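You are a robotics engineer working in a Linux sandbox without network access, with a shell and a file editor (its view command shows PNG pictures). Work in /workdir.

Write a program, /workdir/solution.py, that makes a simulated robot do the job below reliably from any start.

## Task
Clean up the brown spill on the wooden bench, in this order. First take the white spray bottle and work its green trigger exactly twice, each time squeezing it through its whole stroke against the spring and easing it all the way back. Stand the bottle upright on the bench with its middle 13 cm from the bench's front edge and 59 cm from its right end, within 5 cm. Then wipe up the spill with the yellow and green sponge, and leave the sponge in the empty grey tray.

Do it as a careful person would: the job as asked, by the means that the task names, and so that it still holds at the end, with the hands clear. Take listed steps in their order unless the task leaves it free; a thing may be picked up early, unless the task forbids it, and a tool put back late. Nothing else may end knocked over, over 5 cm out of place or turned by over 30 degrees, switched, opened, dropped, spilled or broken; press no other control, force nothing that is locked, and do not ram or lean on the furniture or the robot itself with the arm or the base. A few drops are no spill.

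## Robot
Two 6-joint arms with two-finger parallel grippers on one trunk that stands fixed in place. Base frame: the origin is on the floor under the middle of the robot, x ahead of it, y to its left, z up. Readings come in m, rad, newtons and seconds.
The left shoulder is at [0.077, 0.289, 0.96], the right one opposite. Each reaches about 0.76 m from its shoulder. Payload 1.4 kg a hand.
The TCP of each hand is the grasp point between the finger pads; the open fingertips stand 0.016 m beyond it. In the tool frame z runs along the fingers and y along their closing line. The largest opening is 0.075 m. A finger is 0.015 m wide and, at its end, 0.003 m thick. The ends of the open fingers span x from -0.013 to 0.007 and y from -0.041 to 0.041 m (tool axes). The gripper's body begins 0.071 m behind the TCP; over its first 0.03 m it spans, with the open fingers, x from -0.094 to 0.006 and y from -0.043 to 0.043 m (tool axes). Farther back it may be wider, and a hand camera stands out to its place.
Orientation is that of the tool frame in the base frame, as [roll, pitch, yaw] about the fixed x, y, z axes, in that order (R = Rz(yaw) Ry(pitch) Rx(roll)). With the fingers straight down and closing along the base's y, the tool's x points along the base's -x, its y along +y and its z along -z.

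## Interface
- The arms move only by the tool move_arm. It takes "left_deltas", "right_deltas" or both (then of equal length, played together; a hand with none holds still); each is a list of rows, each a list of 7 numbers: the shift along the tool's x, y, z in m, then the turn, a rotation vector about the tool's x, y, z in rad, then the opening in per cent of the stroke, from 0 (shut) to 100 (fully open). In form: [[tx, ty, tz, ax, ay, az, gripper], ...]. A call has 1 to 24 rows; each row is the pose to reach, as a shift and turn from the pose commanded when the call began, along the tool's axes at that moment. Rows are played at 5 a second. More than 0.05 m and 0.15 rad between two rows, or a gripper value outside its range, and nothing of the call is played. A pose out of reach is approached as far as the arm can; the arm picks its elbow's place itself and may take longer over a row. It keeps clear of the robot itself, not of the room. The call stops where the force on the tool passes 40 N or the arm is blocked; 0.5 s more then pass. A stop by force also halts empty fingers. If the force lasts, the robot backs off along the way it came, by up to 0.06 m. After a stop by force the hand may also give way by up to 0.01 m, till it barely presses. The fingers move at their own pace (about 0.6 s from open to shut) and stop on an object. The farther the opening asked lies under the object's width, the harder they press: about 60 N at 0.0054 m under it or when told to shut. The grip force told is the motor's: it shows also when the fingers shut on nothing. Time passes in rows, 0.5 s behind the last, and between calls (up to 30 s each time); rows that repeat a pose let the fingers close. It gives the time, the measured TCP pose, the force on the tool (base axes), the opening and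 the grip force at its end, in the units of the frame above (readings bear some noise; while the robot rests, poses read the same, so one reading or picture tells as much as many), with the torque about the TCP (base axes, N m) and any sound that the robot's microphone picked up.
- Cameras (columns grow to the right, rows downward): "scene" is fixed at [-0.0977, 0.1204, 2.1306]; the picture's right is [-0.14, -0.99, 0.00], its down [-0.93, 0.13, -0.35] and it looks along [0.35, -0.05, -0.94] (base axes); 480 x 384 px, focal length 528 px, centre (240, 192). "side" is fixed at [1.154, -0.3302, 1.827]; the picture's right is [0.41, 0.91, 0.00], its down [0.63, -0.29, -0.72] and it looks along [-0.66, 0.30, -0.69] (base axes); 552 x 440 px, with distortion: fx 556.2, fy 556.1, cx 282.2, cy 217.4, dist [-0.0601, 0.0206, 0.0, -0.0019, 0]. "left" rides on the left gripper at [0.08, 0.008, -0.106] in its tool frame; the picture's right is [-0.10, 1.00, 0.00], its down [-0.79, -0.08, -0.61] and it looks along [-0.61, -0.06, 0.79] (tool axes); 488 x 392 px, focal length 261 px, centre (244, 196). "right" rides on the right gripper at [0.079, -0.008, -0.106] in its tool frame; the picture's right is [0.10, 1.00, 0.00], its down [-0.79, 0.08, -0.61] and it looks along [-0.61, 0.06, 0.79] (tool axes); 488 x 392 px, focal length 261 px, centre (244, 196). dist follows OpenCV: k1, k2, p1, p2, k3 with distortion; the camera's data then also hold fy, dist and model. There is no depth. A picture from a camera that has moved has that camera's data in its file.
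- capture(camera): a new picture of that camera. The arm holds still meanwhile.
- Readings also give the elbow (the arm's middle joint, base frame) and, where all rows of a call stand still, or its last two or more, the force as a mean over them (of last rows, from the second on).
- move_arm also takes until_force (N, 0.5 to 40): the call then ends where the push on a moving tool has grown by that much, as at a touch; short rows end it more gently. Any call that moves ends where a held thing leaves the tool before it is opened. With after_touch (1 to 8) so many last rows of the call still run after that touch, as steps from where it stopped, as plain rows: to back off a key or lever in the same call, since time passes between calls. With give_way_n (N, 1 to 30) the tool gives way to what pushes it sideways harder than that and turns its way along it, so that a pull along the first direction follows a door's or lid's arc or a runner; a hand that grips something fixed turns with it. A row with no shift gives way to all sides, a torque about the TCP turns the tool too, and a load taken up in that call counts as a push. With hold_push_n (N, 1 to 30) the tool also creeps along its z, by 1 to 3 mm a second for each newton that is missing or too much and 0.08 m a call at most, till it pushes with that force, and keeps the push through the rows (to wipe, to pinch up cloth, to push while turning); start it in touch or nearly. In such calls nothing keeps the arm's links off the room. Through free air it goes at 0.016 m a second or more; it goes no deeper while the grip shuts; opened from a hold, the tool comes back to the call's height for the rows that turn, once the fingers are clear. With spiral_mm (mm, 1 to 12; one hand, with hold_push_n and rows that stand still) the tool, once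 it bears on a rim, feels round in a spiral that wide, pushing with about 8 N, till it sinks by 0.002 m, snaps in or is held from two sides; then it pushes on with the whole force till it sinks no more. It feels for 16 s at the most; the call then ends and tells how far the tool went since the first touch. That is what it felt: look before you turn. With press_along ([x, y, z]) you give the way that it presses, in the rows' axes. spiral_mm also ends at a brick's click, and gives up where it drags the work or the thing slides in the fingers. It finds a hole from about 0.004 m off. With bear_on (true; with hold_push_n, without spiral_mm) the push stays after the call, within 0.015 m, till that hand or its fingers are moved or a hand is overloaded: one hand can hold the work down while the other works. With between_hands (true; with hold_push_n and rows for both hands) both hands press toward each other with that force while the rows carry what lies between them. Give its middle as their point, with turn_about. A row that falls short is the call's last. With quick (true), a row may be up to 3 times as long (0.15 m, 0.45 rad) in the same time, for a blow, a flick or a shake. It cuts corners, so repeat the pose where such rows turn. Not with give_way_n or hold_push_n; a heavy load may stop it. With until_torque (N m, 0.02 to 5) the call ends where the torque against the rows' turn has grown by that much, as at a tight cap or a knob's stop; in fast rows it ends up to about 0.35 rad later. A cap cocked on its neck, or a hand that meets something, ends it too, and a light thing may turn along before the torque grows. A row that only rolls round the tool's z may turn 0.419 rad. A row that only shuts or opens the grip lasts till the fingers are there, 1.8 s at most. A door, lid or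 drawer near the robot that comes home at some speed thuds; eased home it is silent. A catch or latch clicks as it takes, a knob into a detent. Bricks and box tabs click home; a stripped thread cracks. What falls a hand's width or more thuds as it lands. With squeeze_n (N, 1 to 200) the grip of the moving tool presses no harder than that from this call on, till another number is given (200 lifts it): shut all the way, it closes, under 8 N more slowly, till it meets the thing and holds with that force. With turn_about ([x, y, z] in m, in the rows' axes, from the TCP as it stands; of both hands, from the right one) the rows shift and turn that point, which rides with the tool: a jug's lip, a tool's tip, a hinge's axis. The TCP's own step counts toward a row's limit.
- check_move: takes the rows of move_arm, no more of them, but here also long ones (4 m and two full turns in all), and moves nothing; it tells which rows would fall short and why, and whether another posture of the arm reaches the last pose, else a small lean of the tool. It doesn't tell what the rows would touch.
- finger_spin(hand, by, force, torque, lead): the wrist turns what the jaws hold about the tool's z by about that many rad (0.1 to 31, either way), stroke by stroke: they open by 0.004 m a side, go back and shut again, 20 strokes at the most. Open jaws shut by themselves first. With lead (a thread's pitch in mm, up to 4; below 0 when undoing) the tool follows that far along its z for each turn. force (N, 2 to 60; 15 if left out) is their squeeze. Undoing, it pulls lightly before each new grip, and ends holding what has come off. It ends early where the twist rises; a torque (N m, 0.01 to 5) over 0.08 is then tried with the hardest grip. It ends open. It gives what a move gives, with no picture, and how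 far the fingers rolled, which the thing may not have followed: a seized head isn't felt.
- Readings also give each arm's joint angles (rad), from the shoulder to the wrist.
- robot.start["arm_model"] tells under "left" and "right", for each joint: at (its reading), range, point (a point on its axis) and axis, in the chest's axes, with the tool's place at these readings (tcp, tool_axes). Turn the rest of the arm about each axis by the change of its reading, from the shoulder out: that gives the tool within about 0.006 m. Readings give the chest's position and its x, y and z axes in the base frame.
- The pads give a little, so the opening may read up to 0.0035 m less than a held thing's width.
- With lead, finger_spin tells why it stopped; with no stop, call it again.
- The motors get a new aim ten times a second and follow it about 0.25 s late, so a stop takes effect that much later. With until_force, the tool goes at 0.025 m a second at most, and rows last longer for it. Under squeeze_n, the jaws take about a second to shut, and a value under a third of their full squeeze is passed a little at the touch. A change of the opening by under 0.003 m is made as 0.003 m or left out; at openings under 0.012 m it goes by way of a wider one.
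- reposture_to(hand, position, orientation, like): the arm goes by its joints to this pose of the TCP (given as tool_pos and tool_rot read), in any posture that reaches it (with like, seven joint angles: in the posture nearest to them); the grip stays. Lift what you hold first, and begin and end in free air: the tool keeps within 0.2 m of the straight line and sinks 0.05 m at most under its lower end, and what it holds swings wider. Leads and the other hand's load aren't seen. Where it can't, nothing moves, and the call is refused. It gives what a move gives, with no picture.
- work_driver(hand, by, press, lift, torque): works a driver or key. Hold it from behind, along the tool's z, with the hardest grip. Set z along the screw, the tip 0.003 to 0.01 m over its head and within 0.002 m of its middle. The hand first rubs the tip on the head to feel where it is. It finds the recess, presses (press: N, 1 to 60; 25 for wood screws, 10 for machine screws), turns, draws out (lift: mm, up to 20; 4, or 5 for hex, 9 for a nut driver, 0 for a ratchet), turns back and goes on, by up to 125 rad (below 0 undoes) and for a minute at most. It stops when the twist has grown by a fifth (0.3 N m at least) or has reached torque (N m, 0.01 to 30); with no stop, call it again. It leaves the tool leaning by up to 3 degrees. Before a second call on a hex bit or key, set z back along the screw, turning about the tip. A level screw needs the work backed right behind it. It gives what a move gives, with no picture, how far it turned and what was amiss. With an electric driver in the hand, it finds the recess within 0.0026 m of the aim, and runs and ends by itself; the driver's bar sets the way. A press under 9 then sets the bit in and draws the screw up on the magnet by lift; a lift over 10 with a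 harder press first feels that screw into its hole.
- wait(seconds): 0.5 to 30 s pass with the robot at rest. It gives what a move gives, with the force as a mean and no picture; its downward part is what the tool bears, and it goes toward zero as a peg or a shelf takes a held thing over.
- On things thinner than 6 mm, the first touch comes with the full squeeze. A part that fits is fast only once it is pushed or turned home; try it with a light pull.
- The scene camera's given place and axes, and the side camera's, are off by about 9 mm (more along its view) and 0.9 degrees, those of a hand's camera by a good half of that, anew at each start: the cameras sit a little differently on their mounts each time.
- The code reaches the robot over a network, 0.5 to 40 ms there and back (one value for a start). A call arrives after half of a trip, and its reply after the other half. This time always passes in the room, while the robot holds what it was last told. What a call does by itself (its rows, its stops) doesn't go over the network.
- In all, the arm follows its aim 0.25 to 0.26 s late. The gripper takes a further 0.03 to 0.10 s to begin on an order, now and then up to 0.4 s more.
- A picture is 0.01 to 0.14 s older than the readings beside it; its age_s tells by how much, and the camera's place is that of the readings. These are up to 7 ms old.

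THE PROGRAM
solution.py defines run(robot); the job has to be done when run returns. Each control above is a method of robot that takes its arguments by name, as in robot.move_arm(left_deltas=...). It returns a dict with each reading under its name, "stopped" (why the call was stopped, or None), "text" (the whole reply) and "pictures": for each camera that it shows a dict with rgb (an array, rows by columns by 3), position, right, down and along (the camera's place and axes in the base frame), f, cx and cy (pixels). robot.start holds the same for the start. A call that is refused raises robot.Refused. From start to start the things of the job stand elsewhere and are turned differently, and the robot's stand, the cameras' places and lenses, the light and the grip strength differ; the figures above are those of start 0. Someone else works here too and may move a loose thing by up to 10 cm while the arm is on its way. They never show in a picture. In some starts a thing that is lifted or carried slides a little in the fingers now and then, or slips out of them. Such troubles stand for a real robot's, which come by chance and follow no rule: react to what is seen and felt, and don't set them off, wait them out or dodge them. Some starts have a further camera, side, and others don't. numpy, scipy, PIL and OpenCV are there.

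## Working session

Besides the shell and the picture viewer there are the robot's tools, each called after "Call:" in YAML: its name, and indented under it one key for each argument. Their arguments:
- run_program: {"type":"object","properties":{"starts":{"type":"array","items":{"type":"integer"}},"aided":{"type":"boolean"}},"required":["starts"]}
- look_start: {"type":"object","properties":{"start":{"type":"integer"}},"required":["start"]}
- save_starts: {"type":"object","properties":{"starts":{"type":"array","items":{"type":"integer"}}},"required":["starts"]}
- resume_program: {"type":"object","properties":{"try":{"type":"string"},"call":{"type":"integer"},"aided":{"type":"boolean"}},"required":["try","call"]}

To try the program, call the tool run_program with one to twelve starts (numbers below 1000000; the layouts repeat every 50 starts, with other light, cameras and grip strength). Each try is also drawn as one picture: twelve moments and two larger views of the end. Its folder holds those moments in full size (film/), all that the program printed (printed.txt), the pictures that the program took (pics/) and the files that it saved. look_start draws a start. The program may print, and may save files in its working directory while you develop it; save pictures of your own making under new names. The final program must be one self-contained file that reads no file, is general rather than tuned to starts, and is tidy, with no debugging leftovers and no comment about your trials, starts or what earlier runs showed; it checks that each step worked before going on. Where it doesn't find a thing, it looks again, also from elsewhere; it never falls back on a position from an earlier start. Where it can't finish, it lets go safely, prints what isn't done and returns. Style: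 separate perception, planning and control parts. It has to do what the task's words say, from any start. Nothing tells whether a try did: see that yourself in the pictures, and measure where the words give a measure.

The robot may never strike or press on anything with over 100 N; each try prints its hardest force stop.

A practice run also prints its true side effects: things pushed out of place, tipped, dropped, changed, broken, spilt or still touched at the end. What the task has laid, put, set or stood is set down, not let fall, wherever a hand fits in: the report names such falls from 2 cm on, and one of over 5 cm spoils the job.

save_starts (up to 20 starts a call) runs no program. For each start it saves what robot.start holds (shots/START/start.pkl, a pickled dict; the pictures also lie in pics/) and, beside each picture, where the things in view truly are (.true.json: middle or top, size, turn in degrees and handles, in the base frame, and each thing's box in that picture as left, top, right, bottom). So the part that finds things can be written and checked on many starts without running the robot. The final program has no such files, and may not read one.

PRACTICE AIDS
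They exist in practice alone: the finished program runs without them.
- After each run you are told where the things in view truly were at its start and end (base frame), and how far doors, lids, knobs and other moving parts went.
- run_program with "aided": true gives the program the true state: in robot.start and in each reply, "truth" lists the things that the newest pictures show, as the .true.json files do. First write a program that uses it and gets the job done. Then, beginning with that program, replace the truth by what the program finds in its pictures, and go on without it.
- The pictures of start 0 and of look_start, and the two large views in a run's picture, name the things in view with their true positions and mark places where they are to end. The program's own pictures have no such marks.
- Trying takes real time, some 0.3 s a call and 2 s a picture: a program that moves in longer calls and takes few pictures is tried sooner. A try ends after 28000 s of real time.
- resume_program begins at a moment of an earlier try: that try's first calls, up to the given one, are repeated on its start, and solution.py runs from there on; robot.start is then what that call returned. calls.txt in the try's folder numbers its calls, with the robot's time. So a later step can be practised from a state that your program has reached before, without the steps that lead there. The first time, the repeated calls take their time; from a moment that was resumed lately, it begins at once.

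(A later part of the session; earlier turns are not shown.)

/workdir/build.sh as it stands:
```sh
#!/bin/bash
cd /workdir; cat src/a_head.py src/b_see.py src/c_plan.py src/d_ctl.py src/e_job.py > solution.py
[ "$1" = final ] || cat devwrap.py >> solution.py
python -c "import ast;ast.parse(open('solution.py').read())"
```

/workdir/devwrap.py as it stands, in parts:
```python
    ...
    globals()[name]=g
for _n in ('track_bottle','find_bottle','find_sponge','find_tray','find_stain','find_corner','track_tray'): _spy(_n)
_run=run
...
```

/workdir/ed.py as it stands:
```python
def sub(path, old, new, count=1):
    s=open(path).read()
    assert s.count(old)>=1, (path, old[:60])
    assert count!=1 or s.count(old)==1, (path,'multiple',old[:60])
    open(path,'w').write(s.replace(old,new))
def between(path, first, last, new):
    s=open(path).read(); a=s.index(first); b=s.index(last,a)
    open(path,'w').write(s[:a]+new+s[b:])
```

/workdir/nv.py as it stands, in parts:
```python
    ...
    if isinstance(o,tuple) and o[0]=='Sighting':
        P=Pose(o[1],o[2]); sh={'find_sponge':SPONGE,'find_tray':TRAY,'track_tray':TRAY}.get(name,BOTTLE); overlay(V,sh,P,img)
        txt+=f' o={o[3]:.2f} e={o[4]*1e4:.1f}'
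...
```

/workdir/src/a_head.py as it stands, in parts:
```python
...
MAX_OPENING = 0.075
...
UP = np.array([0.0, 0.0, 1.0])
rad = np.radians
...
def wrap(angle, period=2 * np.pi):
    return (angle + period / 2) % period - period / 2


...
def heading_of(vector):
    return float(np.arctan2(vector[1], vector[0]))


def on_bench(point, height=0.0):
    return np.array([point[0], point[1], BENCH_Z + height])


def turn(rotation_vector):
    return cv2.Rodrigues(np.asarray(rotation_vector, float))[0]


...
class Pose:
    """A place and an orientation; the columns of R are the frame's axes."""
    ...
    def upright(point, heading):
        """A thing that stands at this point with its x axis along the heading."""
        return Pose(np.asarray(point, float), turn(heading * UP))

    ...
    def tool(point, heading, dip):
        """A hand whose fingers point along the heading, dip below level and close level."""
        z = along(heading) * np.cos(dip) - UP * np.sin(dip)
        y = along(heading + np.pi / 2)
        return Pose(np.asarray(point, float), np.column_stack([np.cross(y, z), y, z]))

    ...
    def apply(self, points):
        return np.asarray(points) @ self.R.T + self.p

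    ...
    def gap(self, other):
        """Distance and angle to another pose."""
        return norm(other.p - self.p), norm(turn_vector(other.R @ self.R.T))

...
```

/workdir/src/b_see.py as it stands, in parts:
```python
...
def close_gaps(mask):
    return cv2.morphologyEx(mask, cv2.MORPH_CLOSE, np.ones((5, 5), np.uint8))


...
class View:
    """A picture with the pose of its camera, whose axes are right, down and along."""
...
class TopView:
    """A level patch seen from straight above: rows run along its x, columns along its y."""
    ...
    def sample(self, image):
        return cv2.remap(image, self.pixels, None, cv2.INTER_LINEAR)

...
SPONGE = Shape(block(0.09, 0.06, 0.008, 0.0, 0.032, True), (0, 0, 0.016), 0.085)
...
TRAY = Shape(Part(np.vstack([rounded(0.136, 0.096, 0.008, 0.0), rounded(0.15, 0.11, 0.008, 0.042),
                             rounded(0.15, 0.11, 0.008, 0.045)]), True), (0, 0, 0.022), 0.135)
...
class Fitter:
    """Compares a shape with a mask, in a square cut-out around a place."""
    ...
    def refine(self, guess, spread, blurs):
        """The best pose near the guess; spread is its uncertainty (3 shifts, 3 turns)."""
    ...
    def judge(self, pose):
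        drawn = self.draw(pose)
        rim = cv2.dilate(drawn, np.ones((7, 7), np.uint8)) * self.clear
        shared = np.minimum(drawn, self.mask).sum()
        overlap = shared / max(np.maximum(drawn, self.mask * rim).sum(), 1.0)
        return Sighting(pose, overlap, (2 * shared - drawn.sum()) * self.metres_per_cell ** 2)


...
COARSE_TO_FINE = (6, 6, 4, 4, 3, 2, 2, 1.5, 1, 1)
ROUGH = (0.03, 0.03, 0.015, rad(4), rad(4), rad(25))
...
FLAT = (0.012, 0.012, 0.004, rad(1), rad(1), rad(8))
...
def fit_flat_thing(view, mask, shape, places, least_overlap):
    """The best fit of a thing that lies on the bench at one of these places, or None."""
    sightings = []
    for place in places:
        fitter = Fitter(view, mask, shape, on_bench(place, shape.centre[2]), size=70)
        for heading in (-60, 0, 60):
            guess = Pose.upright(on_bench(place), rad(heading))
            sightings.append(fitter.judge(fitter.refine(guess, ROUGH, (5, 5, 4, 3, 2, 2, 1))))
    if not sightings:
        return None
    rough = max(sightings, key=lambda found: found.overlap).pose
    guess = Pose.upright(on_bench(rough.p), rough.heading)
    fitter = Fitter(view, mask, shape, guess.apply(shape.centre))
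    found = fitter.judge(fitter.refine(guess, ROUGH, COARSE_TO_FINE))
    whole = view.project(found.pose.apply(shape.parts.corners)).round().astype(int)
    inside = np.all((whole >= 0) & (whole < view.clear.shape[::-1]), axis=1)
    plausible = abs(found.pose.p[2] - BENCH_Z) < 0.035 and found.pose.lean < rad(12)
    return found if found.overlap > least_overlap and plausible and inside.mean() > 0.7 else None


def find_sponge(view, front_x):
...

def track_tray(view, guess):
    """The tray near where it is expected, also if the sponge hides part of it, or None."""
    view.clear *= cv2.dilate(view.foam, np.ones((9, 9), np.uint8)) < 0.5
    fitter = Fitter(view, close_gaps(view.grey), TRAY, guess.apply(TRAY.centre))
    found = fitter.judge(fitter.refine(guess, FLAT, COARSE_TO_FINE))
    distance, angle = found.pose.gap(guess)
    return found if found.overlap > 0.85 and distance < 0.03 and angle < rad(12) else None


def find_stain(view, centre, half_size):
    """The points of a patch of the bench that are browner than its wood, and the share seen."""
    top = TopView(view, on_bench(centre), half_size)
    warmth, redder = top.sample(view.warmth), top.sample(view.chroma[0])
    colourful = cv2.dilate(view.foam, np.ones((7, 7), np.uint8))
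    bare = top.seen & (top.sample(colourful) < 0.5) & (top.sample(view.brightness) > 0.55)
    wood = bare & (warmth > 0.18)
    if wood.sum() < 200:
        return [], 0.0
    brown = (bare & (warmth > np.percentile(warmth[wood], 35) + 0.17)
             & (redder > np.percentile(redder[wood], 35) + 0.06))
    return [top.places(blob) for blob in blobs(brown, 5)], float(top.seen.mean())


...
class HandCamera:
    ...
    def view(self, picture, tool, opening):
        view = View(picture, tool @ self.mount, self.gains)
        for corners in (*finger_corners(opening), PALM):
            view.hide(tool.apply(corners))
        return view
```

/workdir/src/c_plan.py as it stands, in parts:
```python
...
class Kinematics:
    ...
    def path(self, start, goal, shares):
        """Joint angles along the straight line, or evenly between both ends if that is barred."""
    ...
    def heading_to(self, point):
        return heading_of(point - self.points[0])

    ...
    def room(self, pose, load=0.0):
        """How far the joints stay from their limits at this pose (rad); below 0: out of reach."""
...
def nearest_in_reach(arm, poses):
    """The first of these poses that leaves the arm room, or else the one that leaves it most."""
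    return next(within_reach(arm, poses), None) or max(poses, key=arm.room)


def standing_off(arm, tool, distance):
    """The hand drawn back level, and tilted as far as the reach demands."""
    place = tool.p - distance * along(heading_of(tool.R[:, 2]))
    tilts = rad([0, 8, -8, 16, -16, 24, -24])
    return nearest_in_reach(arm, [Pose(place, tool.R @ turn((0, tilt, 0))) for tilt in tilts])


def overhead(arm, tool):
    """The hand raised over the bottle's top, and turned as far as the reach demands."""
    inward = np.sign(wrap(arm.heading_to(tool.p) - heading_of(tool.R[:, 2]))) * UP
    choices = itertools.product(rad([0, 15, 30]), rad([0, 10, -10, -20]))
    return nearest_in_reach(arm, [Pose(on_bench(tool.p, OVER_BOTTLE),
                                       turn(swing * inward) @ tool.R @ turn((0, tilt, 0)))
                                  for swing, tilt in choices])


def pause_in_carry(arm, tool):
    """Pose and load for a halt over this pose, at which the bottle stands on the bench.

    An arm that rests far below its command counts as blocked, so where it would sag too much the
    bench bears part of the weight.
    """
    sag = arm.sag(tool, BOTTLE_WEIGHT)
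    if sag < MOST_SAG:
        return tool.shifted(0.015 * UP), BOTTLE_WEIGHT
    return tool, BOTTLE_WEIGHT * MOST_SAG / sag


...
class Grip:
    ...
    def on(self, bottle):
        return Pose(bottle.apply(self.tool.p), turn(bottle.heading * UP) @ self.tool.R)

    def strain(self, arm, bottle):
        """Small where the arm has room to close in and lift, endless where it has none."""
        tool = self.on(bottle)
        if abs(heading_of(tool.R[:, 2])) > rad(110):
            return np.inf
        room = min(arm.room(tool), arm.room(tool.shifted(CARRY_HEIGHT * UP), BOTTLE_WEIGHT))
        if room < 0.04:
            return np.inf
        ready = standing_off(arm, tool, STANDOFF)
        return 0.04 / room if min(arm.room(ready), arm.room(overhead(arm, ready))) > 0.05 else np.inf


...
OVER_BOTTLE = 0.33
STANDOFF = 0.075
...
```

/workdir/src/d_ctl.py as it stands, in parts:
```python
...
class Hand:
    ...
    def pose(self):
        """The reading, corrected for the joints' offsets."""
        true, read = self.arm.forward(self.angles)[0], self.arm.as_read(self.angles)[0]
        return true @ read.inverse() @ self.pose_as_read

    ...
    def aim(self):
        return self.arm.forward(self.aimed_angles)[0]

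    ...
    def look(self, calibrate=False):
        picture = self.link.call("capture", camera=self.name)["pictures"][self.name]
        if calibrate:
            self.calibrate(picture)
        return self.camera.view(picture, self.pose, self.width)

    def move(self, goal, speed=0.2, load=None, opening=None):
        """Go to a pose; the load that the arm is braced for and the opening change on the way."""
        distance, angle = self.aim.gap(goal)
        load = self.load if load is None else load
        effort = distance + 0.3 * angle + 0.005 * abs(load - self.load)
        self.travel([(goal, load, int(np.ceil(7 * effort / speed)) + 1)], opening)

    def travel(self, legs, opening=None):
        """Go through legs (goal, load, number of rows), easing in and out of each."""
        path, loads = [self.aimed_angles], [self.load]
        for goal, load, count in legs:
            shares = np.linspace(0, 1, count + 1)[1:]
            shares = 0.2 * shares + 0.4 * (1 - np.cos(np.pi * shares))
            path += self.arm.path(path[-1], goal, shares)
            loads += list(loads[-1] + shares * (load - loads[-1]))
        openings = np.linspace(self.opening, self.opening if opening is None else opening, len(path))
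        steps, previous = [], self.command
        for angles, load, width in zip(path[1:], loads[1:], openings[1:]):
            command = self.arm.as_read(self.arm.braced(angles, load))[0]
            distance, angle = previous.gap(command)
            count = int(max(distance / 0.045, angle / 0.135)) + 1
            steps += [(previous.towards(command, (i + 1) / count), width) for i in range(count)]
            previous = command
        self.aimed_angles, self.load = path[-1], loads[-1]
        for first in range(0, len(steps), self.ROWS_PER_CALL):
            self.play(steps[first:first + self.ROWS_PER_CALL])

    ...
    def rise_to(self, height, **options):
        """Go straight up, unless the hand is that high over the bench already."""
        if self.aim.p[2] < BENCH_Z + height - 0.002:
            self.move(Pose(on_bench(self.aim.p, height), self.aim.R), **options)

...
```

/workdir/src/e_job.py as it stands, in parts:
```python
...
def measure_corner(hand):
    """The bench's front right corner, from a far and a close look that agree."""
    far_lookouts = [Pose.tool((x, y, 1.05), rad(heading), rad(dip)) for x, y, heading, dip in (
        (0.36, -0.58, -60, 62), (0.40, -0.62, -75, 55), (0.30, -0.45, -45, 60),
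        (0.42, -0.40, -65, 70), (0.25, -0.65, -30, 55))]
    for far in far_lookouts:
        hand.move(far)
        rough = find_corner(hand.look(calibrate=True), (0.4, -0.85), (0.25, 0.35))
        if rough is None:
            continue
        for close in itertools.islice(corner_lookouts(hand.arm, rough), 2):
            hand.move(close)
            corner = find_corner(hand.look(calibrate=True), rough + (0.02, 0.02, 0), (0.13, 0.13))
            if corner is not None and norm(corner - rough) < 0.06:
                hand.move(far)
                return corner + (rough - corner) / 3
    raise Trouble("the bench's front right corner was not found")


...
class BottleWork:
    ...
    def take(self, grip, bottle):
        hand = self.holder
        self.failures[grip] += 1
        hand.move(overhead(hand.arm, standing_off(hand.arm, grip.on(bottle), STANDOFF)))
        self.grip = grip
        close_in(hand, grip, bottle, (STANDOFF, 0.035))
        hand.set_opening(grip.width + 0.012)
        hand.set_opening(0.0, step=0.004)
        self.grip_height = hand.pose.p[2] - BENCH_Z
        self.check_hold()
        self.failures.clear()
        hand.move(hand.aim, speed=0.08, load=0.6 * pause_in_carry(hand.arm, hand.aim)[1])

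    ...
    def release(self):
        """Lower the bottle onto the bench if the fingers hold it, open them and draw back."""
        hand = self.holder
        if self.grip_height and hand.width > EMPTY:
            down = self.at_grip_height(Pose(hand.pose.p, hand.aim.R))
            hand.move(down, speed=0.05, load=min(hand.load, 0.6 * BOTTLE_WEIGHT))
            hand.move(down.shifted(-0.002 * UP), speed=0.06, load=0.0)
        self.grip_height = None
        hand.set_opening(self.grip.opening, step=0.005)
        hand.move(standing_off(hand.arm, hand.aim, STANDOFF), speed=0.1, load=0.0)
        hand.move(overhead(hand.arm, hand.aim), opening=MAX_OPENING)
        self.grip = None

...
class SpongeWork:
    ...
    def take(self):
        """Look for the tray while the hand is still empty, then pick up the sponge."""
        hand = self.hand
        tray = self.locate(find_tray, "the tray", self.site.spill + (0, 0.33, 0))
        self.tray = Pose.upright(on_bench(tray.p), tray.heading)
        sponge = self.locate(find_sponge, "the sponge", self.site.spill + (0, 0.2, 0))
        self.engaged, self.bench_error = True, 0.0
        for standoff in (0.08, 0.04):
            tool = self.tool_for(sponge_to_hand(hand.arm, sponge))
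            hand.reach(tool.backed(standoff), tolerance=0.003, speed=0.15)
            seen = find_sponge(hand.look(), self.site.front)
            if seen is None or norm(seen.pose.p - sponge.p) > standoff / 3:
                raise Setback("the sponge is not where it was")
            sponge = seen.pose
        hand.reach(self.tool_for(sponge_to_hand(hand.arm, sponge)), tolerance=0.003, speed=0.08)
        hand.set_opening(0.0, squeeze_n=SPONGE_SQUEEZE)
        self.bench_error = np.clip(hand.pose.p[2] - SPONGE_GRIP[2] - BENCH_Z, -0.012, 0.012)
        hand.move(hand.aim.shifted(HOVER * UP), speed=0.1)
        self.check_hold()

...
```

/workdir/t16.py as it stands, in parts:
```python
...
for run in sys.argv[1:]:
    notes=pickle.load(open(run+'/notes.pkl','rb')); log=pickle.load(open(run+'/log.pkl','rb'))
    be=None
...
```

View /workdir/v/a.png

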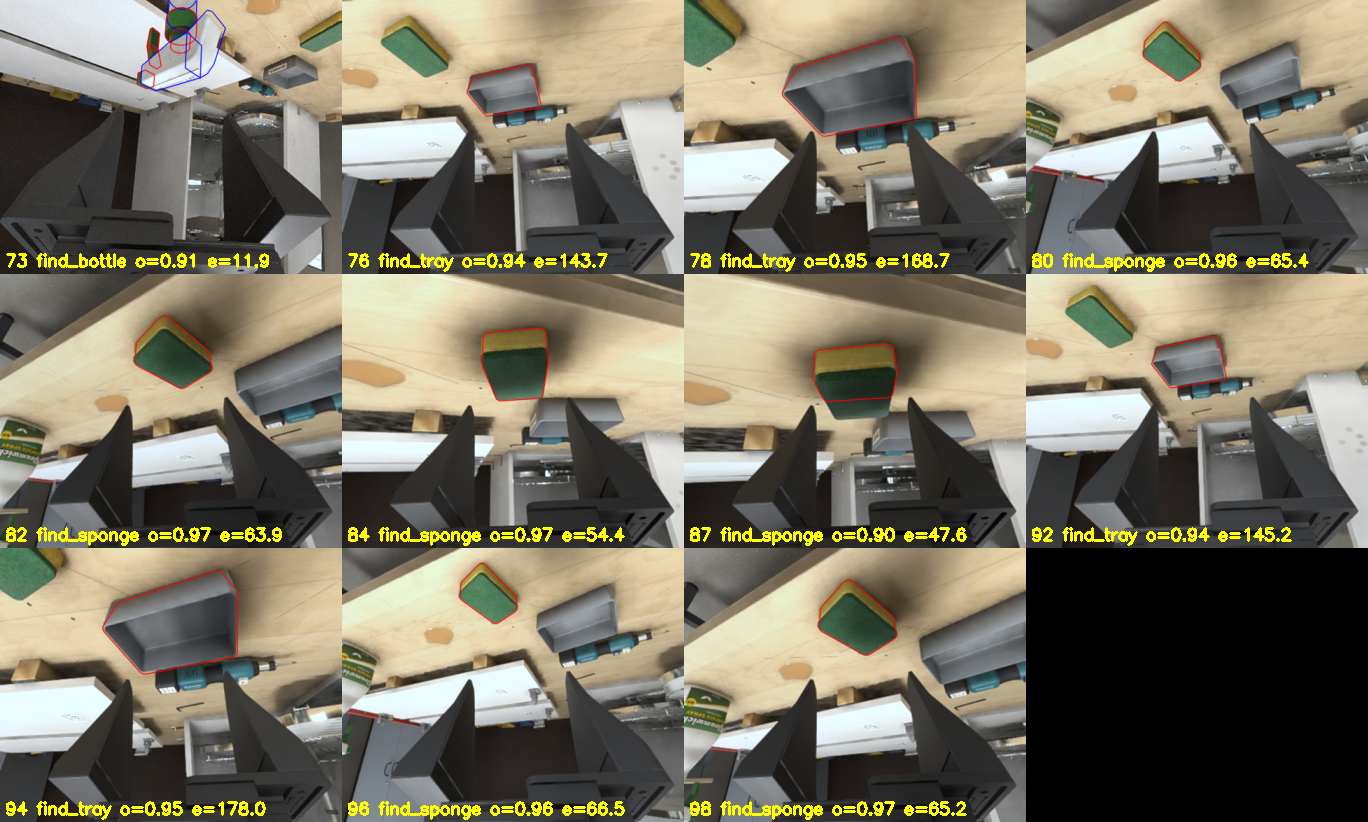

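```bash
cd /workdir && python - <<'EOF'
from ed import *
sub('src/b_see.py','''    guess = Pose.upright(on_bench(rough.p), rough.heading)
    fitter = Fitter(view, mask, shape, guess.apply(shape.centre))
    found = fitter.judge(fitter.refine(guess, ROUGH, COARSE_TO_FINE))
''','''    guesses = [Pose.upright(on_bench(rough.p), rough.heading + swing) for swing in rad([0, 90])]
    fitter = Fitter(view, mask, shape, guesses[0].apply(shape.centre))
    found = max((fitter.judge(fitter.refine(guess, ROUGH, COARSE_TO_FINE)) for guess in guesses),
                key=lambda found: found.overlap)
''')
between('src/b_see.py','def track_tray(','def find_stain','''def track_flat_thing(view, mask, shape, guess):
    """A thing near where it is expected to lie, or None."""
    fitter = Fitter(view, mask, shape, guess.apply(shape.centre))
    found = fitter.judge(fitter.refine(guess, FLAT, COARSE_TO_FINE))
    distance, angle = found.pose.gap(guess)
    return found if found.overlap > 0.85 and distance < 0.03 and angle < rad(12) else None


def track_sponge(view, guess):
    return track_flat_thing(view, view.foam, SPONGE, guess)


def track_tray(view, guess):
    """The sponge may hide part of the tray."""
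    view.clear *= cv2.dilate(view.foam, np.ones((9, 9), np.uint8)) < 0.5
    return track_flat_thing(view, close_gaps(view.grey), TRAY, guess)


''')
between('src/c_plan.py','def overhead(','def pause_in_carry','''def raised(arm, tool, height):
    """The hand at this height over the bench, and turned as far as the reach demands."""
    inward = np.sign(wrap(arm.heading_to(tool.p) - heading_of(tool.R[:, 2]))) * UP
    choices = itertools.product(rad([0, 15, 30]), rad([0, 10, -10, -20, -30]))
    return nearest_in_reach(arm, [Pose(on_bench(tool.p, height),
                                       turn(swing * inward) @ tool.R @ turn((0, tilt, 0)))
                                  for swing, tilt in choices])


''')
sub('src/c_plan.py','''        return 0.04 / room if min(arm.room(ready), arm.room(overhead(arm, ready))) > 0.05 else np.inf
''','''        way_in = min(arm.room(ready), arm.room(raised(arm, ready, OVER_BOTTLE)))
        return 0.04 / room if way_in > 0.05 else np.inf
''')
sub('src/d_ctl.py','self.move(Pose(on_bench(self.aim.p, height), self.aim.R), **options)','self.move(raised(self.arm, self.aim, height), **options)')
sub('src/e_job.py','hand.move(overhead(hand.arm, standing_off(hand.arm, grip.on(bottle), STANDOFF)))','hand.move(raised(hand.arm, standing_off(hand.arm, grip.on(bottle), STANDOFF), OVER_BOTTLE))')
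sub('src/e_job.py','hand.move(overhead(hand.arm, hand.aim), opening=MAX_OPENING)','hand.rise_to(OVER_BOTTLE, opening=MAX_OPENING)')
sub('src/e_job.py','''            seen = find_sponge(hand.look(), self.site.front)
''','''            seen = track_sponge(hand.look(), sponge)
''')
sub('src/e_job.py','''                return corner + (rough - corner) / 3
''','''                return corner + (rough - corner) * (0.75, 0.25, 0)
''')
sub('src/e_job.py','''    """The bench's front right corner, from a far and a close look that agree."""
''','''    """The bench's front right corner, from a far and a close look that agree.

    Each look counts most for the edge that it sees lengthwise.
    """
''')
sub('devwrap.py',"'find_corner','track_tray')","'find_corner','track_tray','track_sponge')")
sub('nv.py',"{'find_sponge':SPONGE,","{'find_sponge':SPONGE,'track_sponge':SPONGE,")
EOF
./build.sh; python lg.py runs/022_start16 26 42 r | cut -c1-190; python lg.py runs/022_start12 140 162 ls | cut -c1-190
```

```text
26 move r4 |[ 0.485 -0.121  0.983] h12 d38 w=0.075 ff=0 F=[-6 -2 -2] B[0.484, -0.126, 0.855] y-167 t0 f0.72
27 move r2 |[ 0.485 -0.121  0.982] h12 d38 w=0.075 ff=0 F=[-5 -2 -1] B[0.484, -0.126, 0.855] y-167 t0 f0.72
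28 move r3 |[ 0.485 -0.122  0.982] h12 d38 w=0.036 ff=0 F=[-5 -1 -2] B[0.484, -0.126, 0.855] y-167 t0 f0.72
29 move r11 |[ 0.485 -0.121  0.981] h13 d39 w=0.0239 ff=55 F=[-3 -1  0] B[0.484, -0.124, 0.855] y-167 t0 f0.72
30 move r3 |[ 0.486 -0.121  0.982] h13 d38 w=0.0239 ff=54 F=[ 0  1 -1] B[0.484, -0.125, 0.855] y-167 t0 f0.72
31 move r24 |[ 0.507 -0.113  1.065] h14 d28 w=0.0 ff=41 F=[1 1 1] B[0.469, -0.133, 0.855] y-166 t1 f0.72 STOP stopped in row 6 (right hand): the held thing left the tool;
32 move r17 |[ 0.507 -0.112  1.065] h14 d28 w=0.075 ff=0 F=[0 0 0] B[0.469, -0.134, 0.855] y-166 t0 f0.72
33 move r7 |[ 0.437 -0.13   1.066] h14 d28 w=0.075 ff=0 F=[4 1 1] B[0.469, -0.134, 0.855] y-166 t0 f0.72
34 move r2 |[ 0.434 -0.131  1.055] h14 d29 w=0.075 ff=0 F=[3 1 2] B[0.469, -0.134, 0.855] y-166 t0 f0.72
35 move r11 |[ 0.315 -0.189  1.103] h20 d53 w=0.075 ff=0 F=[ 0  1 -2] B[0.469, -0.134, 0.855] y-166 t0 f0.72
36 capt cam=right
37 move r11 |[ 0.359 -0.25   1.107] h52 d53 w=0.075 ff=0 F=[-2  2 -3] B[0.469, -0.134, 0.855] y-166 t0 f0.72
38 capt cam=right
39 move r9 |[ 0.448 -0.183  1.055] h63 d44 w=0.075 ff=0 F=[-5 -1 -2] B[0.469, -0.134, 0.855] y-166 t0 f0.72
40 capt cam=right
41 move r13 |[ 0.395 -0.141  1.053] h14 d38 w=0.075 ff=0 F=[4 1 3] B[0.469, -0.134, 0.855] y-166 t0 f0.72
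42 move r6 |[ 0.395 -0.141  0.978] h14 d37 w=0.075 ff=0 F=[ 0 -1  2] B[0.469, -0.134, 0.855] y-166 t0 f0.72
140 move l8 |[ 0.484 -0.021  0.746] h-26 d61 w=0.0355 ff=8 F=[3 3 4] S[0.502, -0.026, 0.737]
141 move l8 |[0.532 0.04  0.747] h-43 d62 w=0.0355 ff=7 F=[-3 -3  5] S[0.541, 0.023, 0.737]
142 move l5 |[0.542 0.057 0.763] h-37 d63 w=0.0352 ff=6 F=[ 0  0 -2] S[0.553, 0.046, 0.745]
143 move l9 |[0.479 0.127 0.768] h-25 d63 w=0.0325 ff=6 F=[ 6 -3 -3] S[0.492, 0.118, 0.751]
144 move r21 |[0.479 0.128 0.768] h-25 d63 w=0.0325 ff=7 F=[ 3 -1 -2] S[0.492, 0.119, 0.751]
145 capt cam=right
146 move r21 |[0.479 0.128 0.768] h-25 d63 w=0.0325 ff=6 F=[ 4 -1 -2] S[0.492, 0.119, 0.751]
147 move l9 |[0.464 0.201 0.809] h-39 d62 w=0.0325 ff=7 F=[ 3 -2 -2] S[0.476, 0.19, 0.793]
148 move l16 |[0.425 0.353 0.816] h-68 d59 w=0.0325 ff=6 F=[-4 -2  0] S[0.431, 0.339, 0.798]
149 capt cam=left
150 move l3 |[0.413 0.362 0.812] h-67 d60 w=0.0325 ff=7 F=[ 3  0 -2] S[0.419, 0.348, 0.793]
151 move l2 |[0.413 0.362 0.815] h-66 d59 w=0.0325 ff=7 F=[ 2  0 -2] S[0.419, 0.349, 0.796]
152 move l10 |[0.416 0.363 0.761] h-65 d59 w=0.0325 ff=7 F=[0 1 3] S[0.423, 0.35, 0.743]
153 move l2 |[0.416 0.363 0.759] h-65 d59 w=0.0327 ff=7 F=[-2 -2  3] S[0.423, 0.35, 0.742]
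154 move l11 |[0.414 0.363 0.757] h-65 d59 w=0.066 ff=0 F=[-2 -1  2] S[0.421, 0.349, 0.74]
155 move l6 |[0.412 0.361 0.813] h-68 d59 w=0.066 ff=0 F=[ 0 -1 -3] S[0.415, 0.347, 0.74]
156 move l4 |[0.413 0.361 0.892] h-68 d59 w=0.0731 ff=0 F=[ 0  0 -2] S[0.415, 0.347, 0.74]
157 move l18 |[0.349 0.337 0.956] h5 d63 w=0.0731 ff=0 F=[3 1 2] S[0.415, 0.347, 0.74]
158 capt cam=left
159 move l6 |[0.371 0.342 0.865] h5 d67 w=0.0731 ff=0 F=[-4 -1  0] S[0.415, 0.347, 0.74]
160 capt cam=left
161 capt cam=left
162 move l11 |[0.279 0.27  1.058] h-4 d72 w=0.0731 ff=0 F=[-2  1 -3] S[0.415, 0.347, 0.74]
```

```bash
cd /workdir && cat > t17.py <<'EOF'
from lib import *
def unview(v):
    V=View({'rgb':v[3],'f':v[5],'cx':v[6][0]+.5,'cy':v[6][1]+.5},Pose(v[1],v[2])); V.clear=v[4].astype(np.float32); return V
ims=[]
for run in sys.argv[1:]:
    notes=pickle.load(open(run+'/notes.pkl','rb'))
    fs=[(i,a,o) for i,n,a,o in notes if n=='find_stain']
    if len(fs)<2: continue
    c=fs[0][2][0][0].mean(0); col=[]
    for i,a,o in (fs[0],fs[-1]):
        V=unview(a[0]); T=TopView(V,c,(0.08,0.08),cell=0.001)
        col.append(T.sample(V.rgb)[::-1,::-1,::-1].astype(np.uint8))
    w=T.sample(V.warmth)[::-1,::-1]; w=np.clip(128+(w-np.median(w))*600,0,255).astype(np.uint8); col.append(np.dstack([w]*3))
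    im=np.vstack(col).copy(); cv2.putText(im,f'{run[14:]} n={len(fs)}',(3,14),0,0.5,(0,0,0),1); ims.append(im)
n=8
while len(ims)%n: ims.append(ims[0]*0)
cv2.imwrite('v/a.png',np.vstack([np.hstack(ims[i:i+n]) for i in range(0,len(ims),n)]))
EOF
python t17.py runs/021_* runs/022_*
```

```text
(no output)
```

View /workdir/v/a.png

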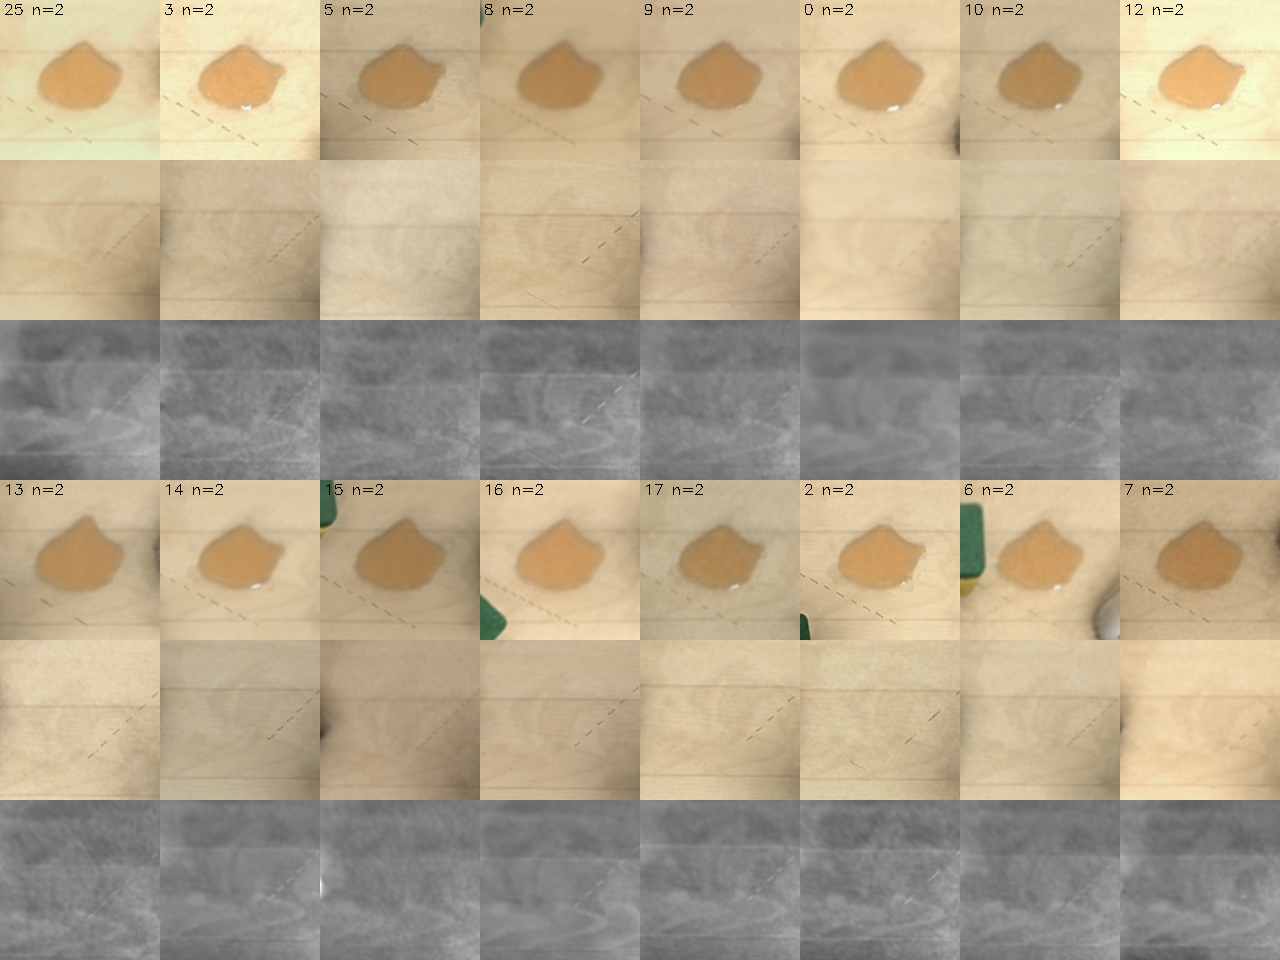

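```bash
cd /workdir && python - <<'EOF'
from ed import *
sub('src/d_ctl.py','''        openings = np.linspace(self.opening, self.opening if opening is None else opening, len(path))
        steps, previous = [], self.command
        for angles, load, width in zip(path[1:], loads[1:], openings[1:]):
''','''        steps, previous = [], self.command
        for row, (angles, load) in enumerate(zip(path[1:], loads[1:]), 1):
            width = self.opening if opening is None or 2 * row < len(path) else opening
''')
sub('src/d_ctl.py','''"""Go to a pose; the load that the arm is braced for and the opening change on the way."""''','''"""Go to a pose, braced for a downward load; the opening changes halfway."""''')
EOF
./build.sh
```

```text
(no output)
```

Call:
run_program:
  starts: [6,11,18,19,20,21,22,23,24,26,27,28]
  aided: true

```text
start 6: the program ran to its end; ended at 296 s after 154 calls; force stops 0; side effects: none; picture: runs/023_start6/film.png
truly, at the start (base frame, m): spray bottle trigger middle [0.509, -0.151, 0.945], turned to -0.0 degrees (shut 0.0, open 20.0); spray bottle middle [0.507, -0.115, 0.855], turned 93.0 degrees; bench front strip top [0.55, 0.05, 0.72], turned -90.0 degrees; sponge middle [0.563, 0.111, 0.736]; fittings tray middle [0.615, 0.383, 0.742], turned -31.0 degrees
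truly, at the end (base frame, m): spray bottle trigger middle [0.571, -0.258, 0.945], turned to -0.0 degrees (shut 0.0, open 20.0); spray bottle middle [0.535, -0.258, 0.855], turned 179.0 degrees; bench front strip top [0.55, 0.05, 0.72], turned -90.0 degrees; sponge middle [0.614, 0.391, 0.74]; fittings tray middle [0.615, 0.382, 0.742], turned -31.0 degrees
truly, parts that move: spray bottle trigger turns from 0 (shut) to 20 (open) degrees: -0 at the start, -0 to 20 on the way, -0 at the end; screwdriver reverse button slides from 0 (shut) to 3 (open) mm: -0 at the start, -0 to -0 on the way, -0 at the end; screwdriver forward button slides from 0 (shut) to 3 (open) mm: -0 at the start, -0 to -0 on the way, -0 at the end; screwdriver bit holder turns from 0 (shut) to 360 (open) degrees: 0 at the start, 0 to 0 on the way, 0 at the end
The job is done.

start 11: the program ran to its end; ended at 354 s after 233 calls; force stops 0; side effects: sponge was laid on the spill, not wiped over it; picture: runs/023_start11/film.png
truly, at the start (base frame, m): spray bottle trigger middle [0.565, -0.208, 0.945], turned to -0.0 degrees (shut 0.0, open 20.0); spray bottle middle [0.528, -0.206, 0.855], turned 177.0 degrees; bench front strip top [0.5, 0.0, 0.72], turned -90.0 degrees; sponge middle [0.451, 0.126, 0.736]; fittings tray middle [0.579, 0.27, 0.742], turned 10.0 degrees
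truly, at the end (base frame, m): spray bottle trigger middle [0.525, -0.307, 0.945], turned to -0.0 degrees (shut 0.0, open 20.0); spray bottle middle [0.489, -0.301, 0.855], turned 171.0 degrees; bench front strip top [0.5, 0.0, 0.72], turned -90.0 degrees; sponge middle [0.451, 0.126, 0.736]; fittings tray middle [0.579, 0.27, 0.742], turned 10.0 degrees; screwdriver battery middle [0.721, 0.26, 0.741], turned 8.0 degrees; cordless screwdriver middle [0.711, 0.336, 0.741], turned 8.0 degrees; screwdriver reverse button middle [0.707, 0.358, 0.763], slid to -0.0 (shut 0.0, open 0.003); screwdriver forward button middle [0.704, 0.38, 0.763], slid to -0.0 (shut 0.0, open 0.003); padded batten middle [0.8, -0.005, 0.743], turned -91.0 degrees; screwdriver bit holder middle [0.697, 0.43, 0.741], turned to 0.0 degrees (shut 0.0, open 360.0)
truly, parts that move: spray bottle trigger turns from 0 (shut) to 20 (open) degrees: -0 at the start, -0 to 20 on the way, -0 at the end; screwdriver reverse button slides from 0 (shut) to 3 (open) mm: -0 at the start, -0 to -0 on the way, -0 at the end; screwdriver forward button slides from 0 (shut) to 3 (open) mm: -0 at the start, -0 to -0 on the way, -0 at the end; screwdriver bit holder turns from 0 (shut) to 360 (open) degrees: 0 at the start, 0 to 0 on the way, 0 at the end
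   #STOP 61
Setback: stopped in row 21 (right hand): the held thing left the tool.
Setback: the sponge is not where it was.
Setback: the sponge is not where it was.
Setback: the sponge is not where it was.
Setback: the sponge is not where it was.
Setback: the sponge is not where it was.
Setback: the sponge is not where it was.
Setback: the sponge is not where it was.
Setback: the sponge is not where it was.
Giving up: there were too many setbacks. Not done: wiping up the spill, leaving the sponge in the tray.

start 18: the program ran to its end; ended at 271 s after 141 calls; force stops 0; side effects: none; picture: runs/023_start18/film.png
truly, at the start (base frame, m): spray bottle trigger middle [0.501, -0.095, 0.945], turned to -0.0 degrees (shut 0.0, open 20.0); spray bottle middle [0.464, -0.097, 0.855], turned -178.0 degrees; bench front strip top [0.55, 0.05, 0.72], turned -90.0 degrees; sponge middle [0.466, 0.101, 0.736]; fittings tray middle [0.552, 0.406, 0.742], turned 124.0 degrees
truly, at the end (base frame, m): spray bottle trigger middle [0.574, -0.265, 0.945], turned to -0.0 degrees (shut 0.0, open 20.0); spray bottle middle [0.537, -0.266, 0.855], turned -179.0 degrees; bench front strip top [0.55, 0.05, 0.72], turned -90.0 degrees; sponge middle [0.554, 0.41, 0.74]; fittings tray middle [0.552, 0.406, 0.742], turned 124.0 degrees
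truly, parts that move: spray bottle trigger turns from 0 (shut) to 20 (open) degrees: -0 at the start, -0 to 20 on the way, -0 at the end; screwdriver reverse button slides from 0 (shut) to 3 (open) mm: -0 at the start, -0 to -0 on the way, -0 at the end; screwdriver forward button slides from 0 (shut) to 3 (open) mm: -0 at the start, -0 to -0 on the way, -0 at the end; screwdriver bit holder turns from 0 (shut) to 360 (open) degrees: 0 at the start, 0 to 0 on the way, 0 at the end
   #STOP 34
Setback: stopped in row 24 (right hand): the held thing left the tool.
The job is done.

start 19: the program ran to its end; ended at 276 s after 142 calls; force stops 0; side effects: none; picture: runs/023_start19/film.png
truly, at the start (base frame, m): spray bottle trigger middle [0.488, -0.186, 0.945], turned to -0.0 degrees (shut 0.0, open 20.0); spray bottle middle [0.476, -0.151, 0.855], turned 109.0 degrees; bench front strip top [0.45, 0.05, 0.72], turned -90.0 degrees; sponge middle [0.397, 0.123, 0.736]; fittings tray middle [0.409, 0.302, 0.742], turned -117.0 degrees
truly, at the end (base frame, m): spray bottle trigger middle [0.468, -0.259, 0.945], turned to -0.0 degrees (shut 0.0, open 20.0); spray bottle middle [0.432, -0.253, 0.855], turned 171.0 degrees; bench front strip top [0.45, 0.05, 0.72], turned -90.0 degrees; sponge middle [0.406, 0.299, 0.74]; fittings tray middle [0.409, 0.302, 0.742], turned -117.0 degrees
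truly, parts that move: spray bottle trigger turns from 0 (shut) to 20 (open) degrees: -0 at the start, -0 to 20 on the way, -0 at the end; screwdriver reverse button slides from 0 (shut) to 3 (open) mm: -0 at the start, -0 to -0 on the way, -0 at the end; screwdriver forward button slides from 0 (shut) to 3 (open) mm: -0 at the start, -0 to -0 on the way, -0 at the end; screwdriver bit holder turns from 0 (shut) to 360 (open) degrees: 0 at the start, 0 to 0 on the way, 0 at the end
The job is done.

start 20: the program ran to its end; ended at 124 s after 71 calls; force stops 0; side effects: spray tipped; spray on the floor; spray was dropped, not set down; sponge was laid on the spill, not wiped over it; picture: runs/023_start20/film.png
truly, at the start (base frame, m): spray bottle trigger middle [0.394, -0.078, 0.945], turned to -0.0 degrees (shut 0.0, open 20.0); spray bottle middle [0.426, -0.096, 0.855], turned -30.0 degrees; bench front strip top [0.45, 0.1, 0.72], turned -90.0 degrees; sponge middle [0.482, 0.171, 0.736]; fittings tray middle [0.482, 0.412, 0.742], turned 101.0 degrees
truly, at the end (base frame, m): spray bottle trigger middle [0.515, 0.108, 0.025], turned to -0.0 degrees (shut 0.0, open 20.0); spray bottle middle [0.521, 0.011, 0.027], turned -154.0 degrees; bench front strip top [0.45, 0.1, 0.72], turned -90.0 degrees; sponge middle [0.482, 0.171, 0.736]; fittings tray middle [0.482, 0.412, 0.742], turned 101.0 degrees
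truly, parts that move: spray bottle trigger turns from 0 (shut) to 20 (open) degrees: -0 at the start, -0 to -0 on the way, -0 at the end
   #STOP 30
Setback: stopped in row 10 (right hand): the held thing left the tool.
   #STOP 52
Setback: stopped in row 7 (right hand): the held thing left the tool.
   # 53 heard: thud, thud
Giving up: the standing bottle was not found. Not done: spraying twice, standing the bottle at its place, wiping up the spill, leaving the sponge in the tray.

start 21: the program ran to its end; ended at 227 s after 120 calls; force stops 0; side effects: none; picture: runs/023_start21/film.png
truly, at the start (base frame, m): spray bottle trigger middle [0.535, -0.171, 0.945], turned to -0.0 degrees (shut 0.0, open 20.0); spray bottle middle [0.5, -0.183, 0.855], turned -160.0 degrees; bench front strip top [0.5, 0.0, 0.72], turned -90.0 degrees; sponge middle [0.565, 0.078, 0.736]; fittings tray middle [0.514, 0.271, 0.742], turned -18.0 degrees
truly, at the end (base frame, m): spray bottle trigger middle [0.523, -0.317, 0.945], turned to -0.0 degrees (shut 0.0, open 20.0); spray bottle middle [0.488, -0.305, 0.855], turned 160.0 degrees; bench front strip top [0.5, 0.0, 0.72], turned -90.0 degrees; sponge middle [0.526, 0.282, 0.74]; fittings tray middle [0.52, 0.27, 0.742], turned -17.0 degrees
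truly, parts that move: spray bottle trigger turns from 0 (shut) to 20 (open) degrees: -0 at the start, -0 to 20 on the way, -0 at the end; screwdriver reverse button slides from 0 (shut) to 3 (open) mm: -0 at the start, -0 to -0 on the way, -0 at the end; screwdriver forward button slides from 0 (shut) to 3 (open) mm: -0 at the start, -0 to -0 on the way, -0 at the end; screwdriver bit holder turns from 0 (shut) to 360 (open) degrees: 0 at the start, 0 to 0 on the way, 0 at the end
The job is done.

start 22: the program ran to its end; ended at 280 s after 143 calls; force stops 0; side effects: none; picture: runs/023_start22/film.png
truly, at the start (base frame, m): spray bottle trigger middle [0.534, -0.201, 0.945], turned to -0.0 degrees (shut 0.0, open 20.0); spray bottle middle [0.533, -0.165, 0.855], turned 92.0 degrees; bench front strip top [0.5, 0.05, 0.72], turned -90.0 degrees; sponge middle [0.474, 0.161, 0.736]; fittings tray middle [0.487, 0.384, 0.742], turned -59.0 degrees
truly, at the end (base frame, m): spray bottle trigger middle [0.521, -0.265, 0.945], turned to -0.0 degrees (shut 0.0, open 20.0); spray bottle middle [0.485, -0.259, 0.855], turned 170.0 degrees; bench front strip top [0.5, 0.05, 0.72], turned -90.0 degrees; sponge middle [0.486, 0.386, 0.74]; fittings tray middle [0.487, 0.384, 0.742], turned -59.0 degrees
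truly, parts that move: spray bottle trigger turns from 0 (shut) to 20 (open) degrees: -0 at the start, -0 to 20 on the way, -0 at the end; screwdriver reverse button slides from 0 (shut) to 3 (open) mm: -0 at the start, -0 to -0 on the way, -0 at the end; screwdriver forward button slides from 0 (shut) to 3 (open) mm: -0 at the start, -0 to -0 on the way, -0 at the end; screwdriver bit holder turns from 0 (shut) to 360 (open) degrees: 0 at the start, 0 to 0 on the way, 0 at the end
The job is done.

start 23: the program ran to its end; ended at 273 s after 146 calls; force stops 0; side effects: none; picture: runs/023_start23/film.png
truly, at the start (base frame, m): spray bottle trigger middle [0.41, -0.185, 0.945], turned to -0.0 degrees (shut 0.0, open 20.0); spray bottle middle [0.406, -0.149, 0.855], turned 96.0 degrees; bench front strip top [0.45, 0.05, 0.72], turned -90.0 degrees; sponge middle [0.451, 0.133, 0.736]; fittings tray middle [0.42, 0.297, 0.742], turned -2.0 degrees
truly, at the end (base frame, m): spray bottle trigger middle [0.468, -0.255, 0.945], turned to -0.0 degrees (shut 0.0, open 20.0); spray bottle middle [0.431, -0.249, 0.855], turned 170.0 degrees; bench front strip top [0.45, 0.05, 0.72], turned -90.0 degrees; sponge middle [0.428, 0.297, 0.74]; fittings tray middle [0.429, 0.296, 0.742], turned -2.0 degrees
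truly, parts that move: spray bottle trigger turns from 0 (shut) to 20 (open) degrees: -0 at the start, -0 to 20 on the way, -0 at the end; screwdriver reverse button slides from 0 (shut) to 3 (open) mm: -0 at the start, -0 to -0 on the way, -0 at the end; screwdriver bit holder turns from 0 (shut) to 360 (open) degrees: 0 at the start, 0 to 0 on the way, 0 at the end; screwdriver forward button slides from 0 (shut) to 3 (open) mm: -0 at the start, -0 to -0 on the way, -0 at the end
The job is done.

start 24: the program ran to its end; ended at 304 s after 158 calls; force stops 0; side effects: none; picture: runs/023_start24/film.png
truly, at the start (base frame, m): spray bottle trigger middle [0.485, -0.094, 0.945], turned to -0.0 degrees (shut 0.0, open 20.0); spray bottle middle [0.521, -0.091, 0.855], turned 4.0 degrees; bench front strip top [0.55, 0.1, 0.72], turned -90.0 degrees; sponge middle [0.595, 0.202, 0.736]; fittings tray middle [0.54, 0.403, 0.742], turned 139.0 degrees
truly, at the end (base frame, m): spray bottle trigger middle [0.573, -0.199, 0.945], turned to -0.0 degrees (shut 0.0, open 20.0); spray bottle middle [0.537, -0.206, 0.855], turned -169.0 degrees; bench front strip top [0.55, 0.1, 0.72], turned -90.0 degrees; sponge middle [0.533, 0.407, 0.74]; fittings tray middle [0.54, 0.403, 0.742], turned 139.0 degrees
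truly, parts that move: spray bottle trigger turns from 0 (shut) to 20 (open) degrees: -0 at the start, -0 to 20 on the way, -0 at the end; screwdriver reverse button slides from 0 (shut) to 3 (open) mm: -0 at the start, -0 to -0 on the way, -0 at the end; screwdriver forward button slides from 0 (shut) to 3 (open) mm: -0 at the start, -0 to -0 on the way, -0 at the end; screwdriver bit holder turns from 0 (shut) to 360 (open) degrees: 0 at the start, 0 to 0 on the way, 0 at the end
The job is done.

start 26: the program ran to its end; ended at 276 s after 146 calls; force stops 0; side effects: none; picture: runs/023_start26/film.png
truly, at the start (base frame, m): spray bottle trigger middle [0.449, -0.174, 0.945], turned to -0.0 degrees (shut 0.0, open 20.0); spray bottle middle [0.431, -0.142, 0.855], turned 120.0 degrees; bench front strip top [0.5, 0.05, 0.72], turned -90.0 degrees; sponge middle [0.505, 0.147, 0.736]; fittings tray middle [0.44, 0.387, 0.742], turned 35.0 degrees
truly, at the end (base frame, m): spray bottle trigger middle [0.532, -0.264, 0.945], turned to -0.0 degrees (shut 0.0, open 20.0); spray bottle middle [0.495, -0.258, 0.855], turned 170.0 degrees; bench front strip top [0.5, 0.05, 0.72], turned -90.0 degrees; sponge middle [0.433, 0.382, 0.74]; fittings tray middle [0.44, 0.387, 0.742], turned 35.0 degrees
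truly, parts that move: spray bottle trigger turns from 0 (shut) to 20 (open) degrees: -0 at the start, -0 to 20 on the way, -0 at the end; screwdriver reverse button slides from 0 (shut) to 3 (open) mm: -0 at the start, -0 to -0 on the way, -0 at the end; screwdriver forward button slides from 0 (shut) to 3 (open) mm: -0 at the start, -0 to -0 on the way, -0 at the end; screwdriver bit holder turns from 0 (shut) to 360 (open) degrees: 0 at the start, 0 to 0 on the way, 0 at the end
The job is done.

start 27: the program ran to its end; ended at 226 s after 119 calls; force stops 0; side effects: none; picture: runs/023_start27/film.png
truly, at the start (base frame, m): spray bottle trigger middle [0.525, -0.134, 0.945], turned to -0.0 degrees (shut 0.0, open 20.0); spray bottle middle [0.494, -0.114, 0.855], turned 147.0 degrees; bench front strip top [0.5, 0.05, 0.72], turned -90.0 degrees; sponge middle [0.543, 0.146, 0.736]; fittings tray middle [0.468, 0.328, 0.742], turned -165.0 degrees
truly, at the end (base frame, m): spray bottle trigger middle [0.53, -0.261, 0.945], turned to -0.0 degrees (shut 0.0, open 20.0); spray bottle middle [0.494, -0.255, 0.855], turned 170.0 degrees; bench front strip top [0.5, 0.05, 0.72], turned -90.0 degrees; sponge middle [0.481, 0.319, 0.74]; fittings tray middle [0.476, 0.331, 0.742], turned -166.0 degrees
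truly, parts that move: spray bottle trigger turns from 0 (shut) to 20 (open) degrees: -0 at the start, -0 to 20 on the way, -0 at the end; screwdriver reverse button slides from 0 (shut) to 3 (open) mm: -0 at the start, -0 to -0 on the way, -0 at the end; screwdriver forward button slides from 0 (shut) to 3 (open) mm: -0 at the start, -0 to -0 on the way, -0 at the end; screwdriver bit holder turns from 0 (shut) to 360 (open) degrees: 0 at the start, 0 to 0 on the way, 0 at the end
The job is done.

start 28: the program ran to its end; ended at 276 s after 142 calls; force stops 0; side effects: none; picture: runs/023_start28/film.png
truly, at the start (base frame, m): spray bottle trigger middle [0.426, -0.051, 0.945], turned to -0.0 degrees (shut 0.0, open 20.0); spray bottle middle [0.451, -0.077, 0.855], turned -47.0 degrees; bench front strip top [0.5, 0.1, 0.72], turned -90.0 degrees; sponge middle [0.43, 0.193, 0.736]; fittings tray middle [0.553, 0.449, 0.742], turned -130.0 degrees
truly, at the end (base frame, m): spray bottle trigger middle [0.526, -0.21, 0.945], turned to -0.0 degrees (shut 0.0, open 20.0); spray bottle middle [0.49, -0.211, 0.855], turned -179.0 degrees; bench front strip top [0.5, 0.1, 0.72], turned -90.0 degrees; sponge middle [0.55, 0.447, 0.74]; fittings tray middle [0.553, 0.449, 0.742], turned -130.0 degrees
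truly, parts that move: spray bottle trigger turns from 0 (shut) to 20 (open) degrees: -0 at the start, -0 to 20 on the way, -0 at the end; screwdriver reverse button slides from 0 (shut) to 3 (open) mm: -0 at the start, -0 to -0 on the way, -0 at the end; screwdriver forward button slides from 0 (shut) to 3 (open) mm: -0 at the start, -0 to -0 on the way, -0 at the end; screwdriver bit holder turns from 0 (shut) to 360 (open) degrees: 0 at the start, 0 to 0 on the way, 0 at the end
The job is done.
```

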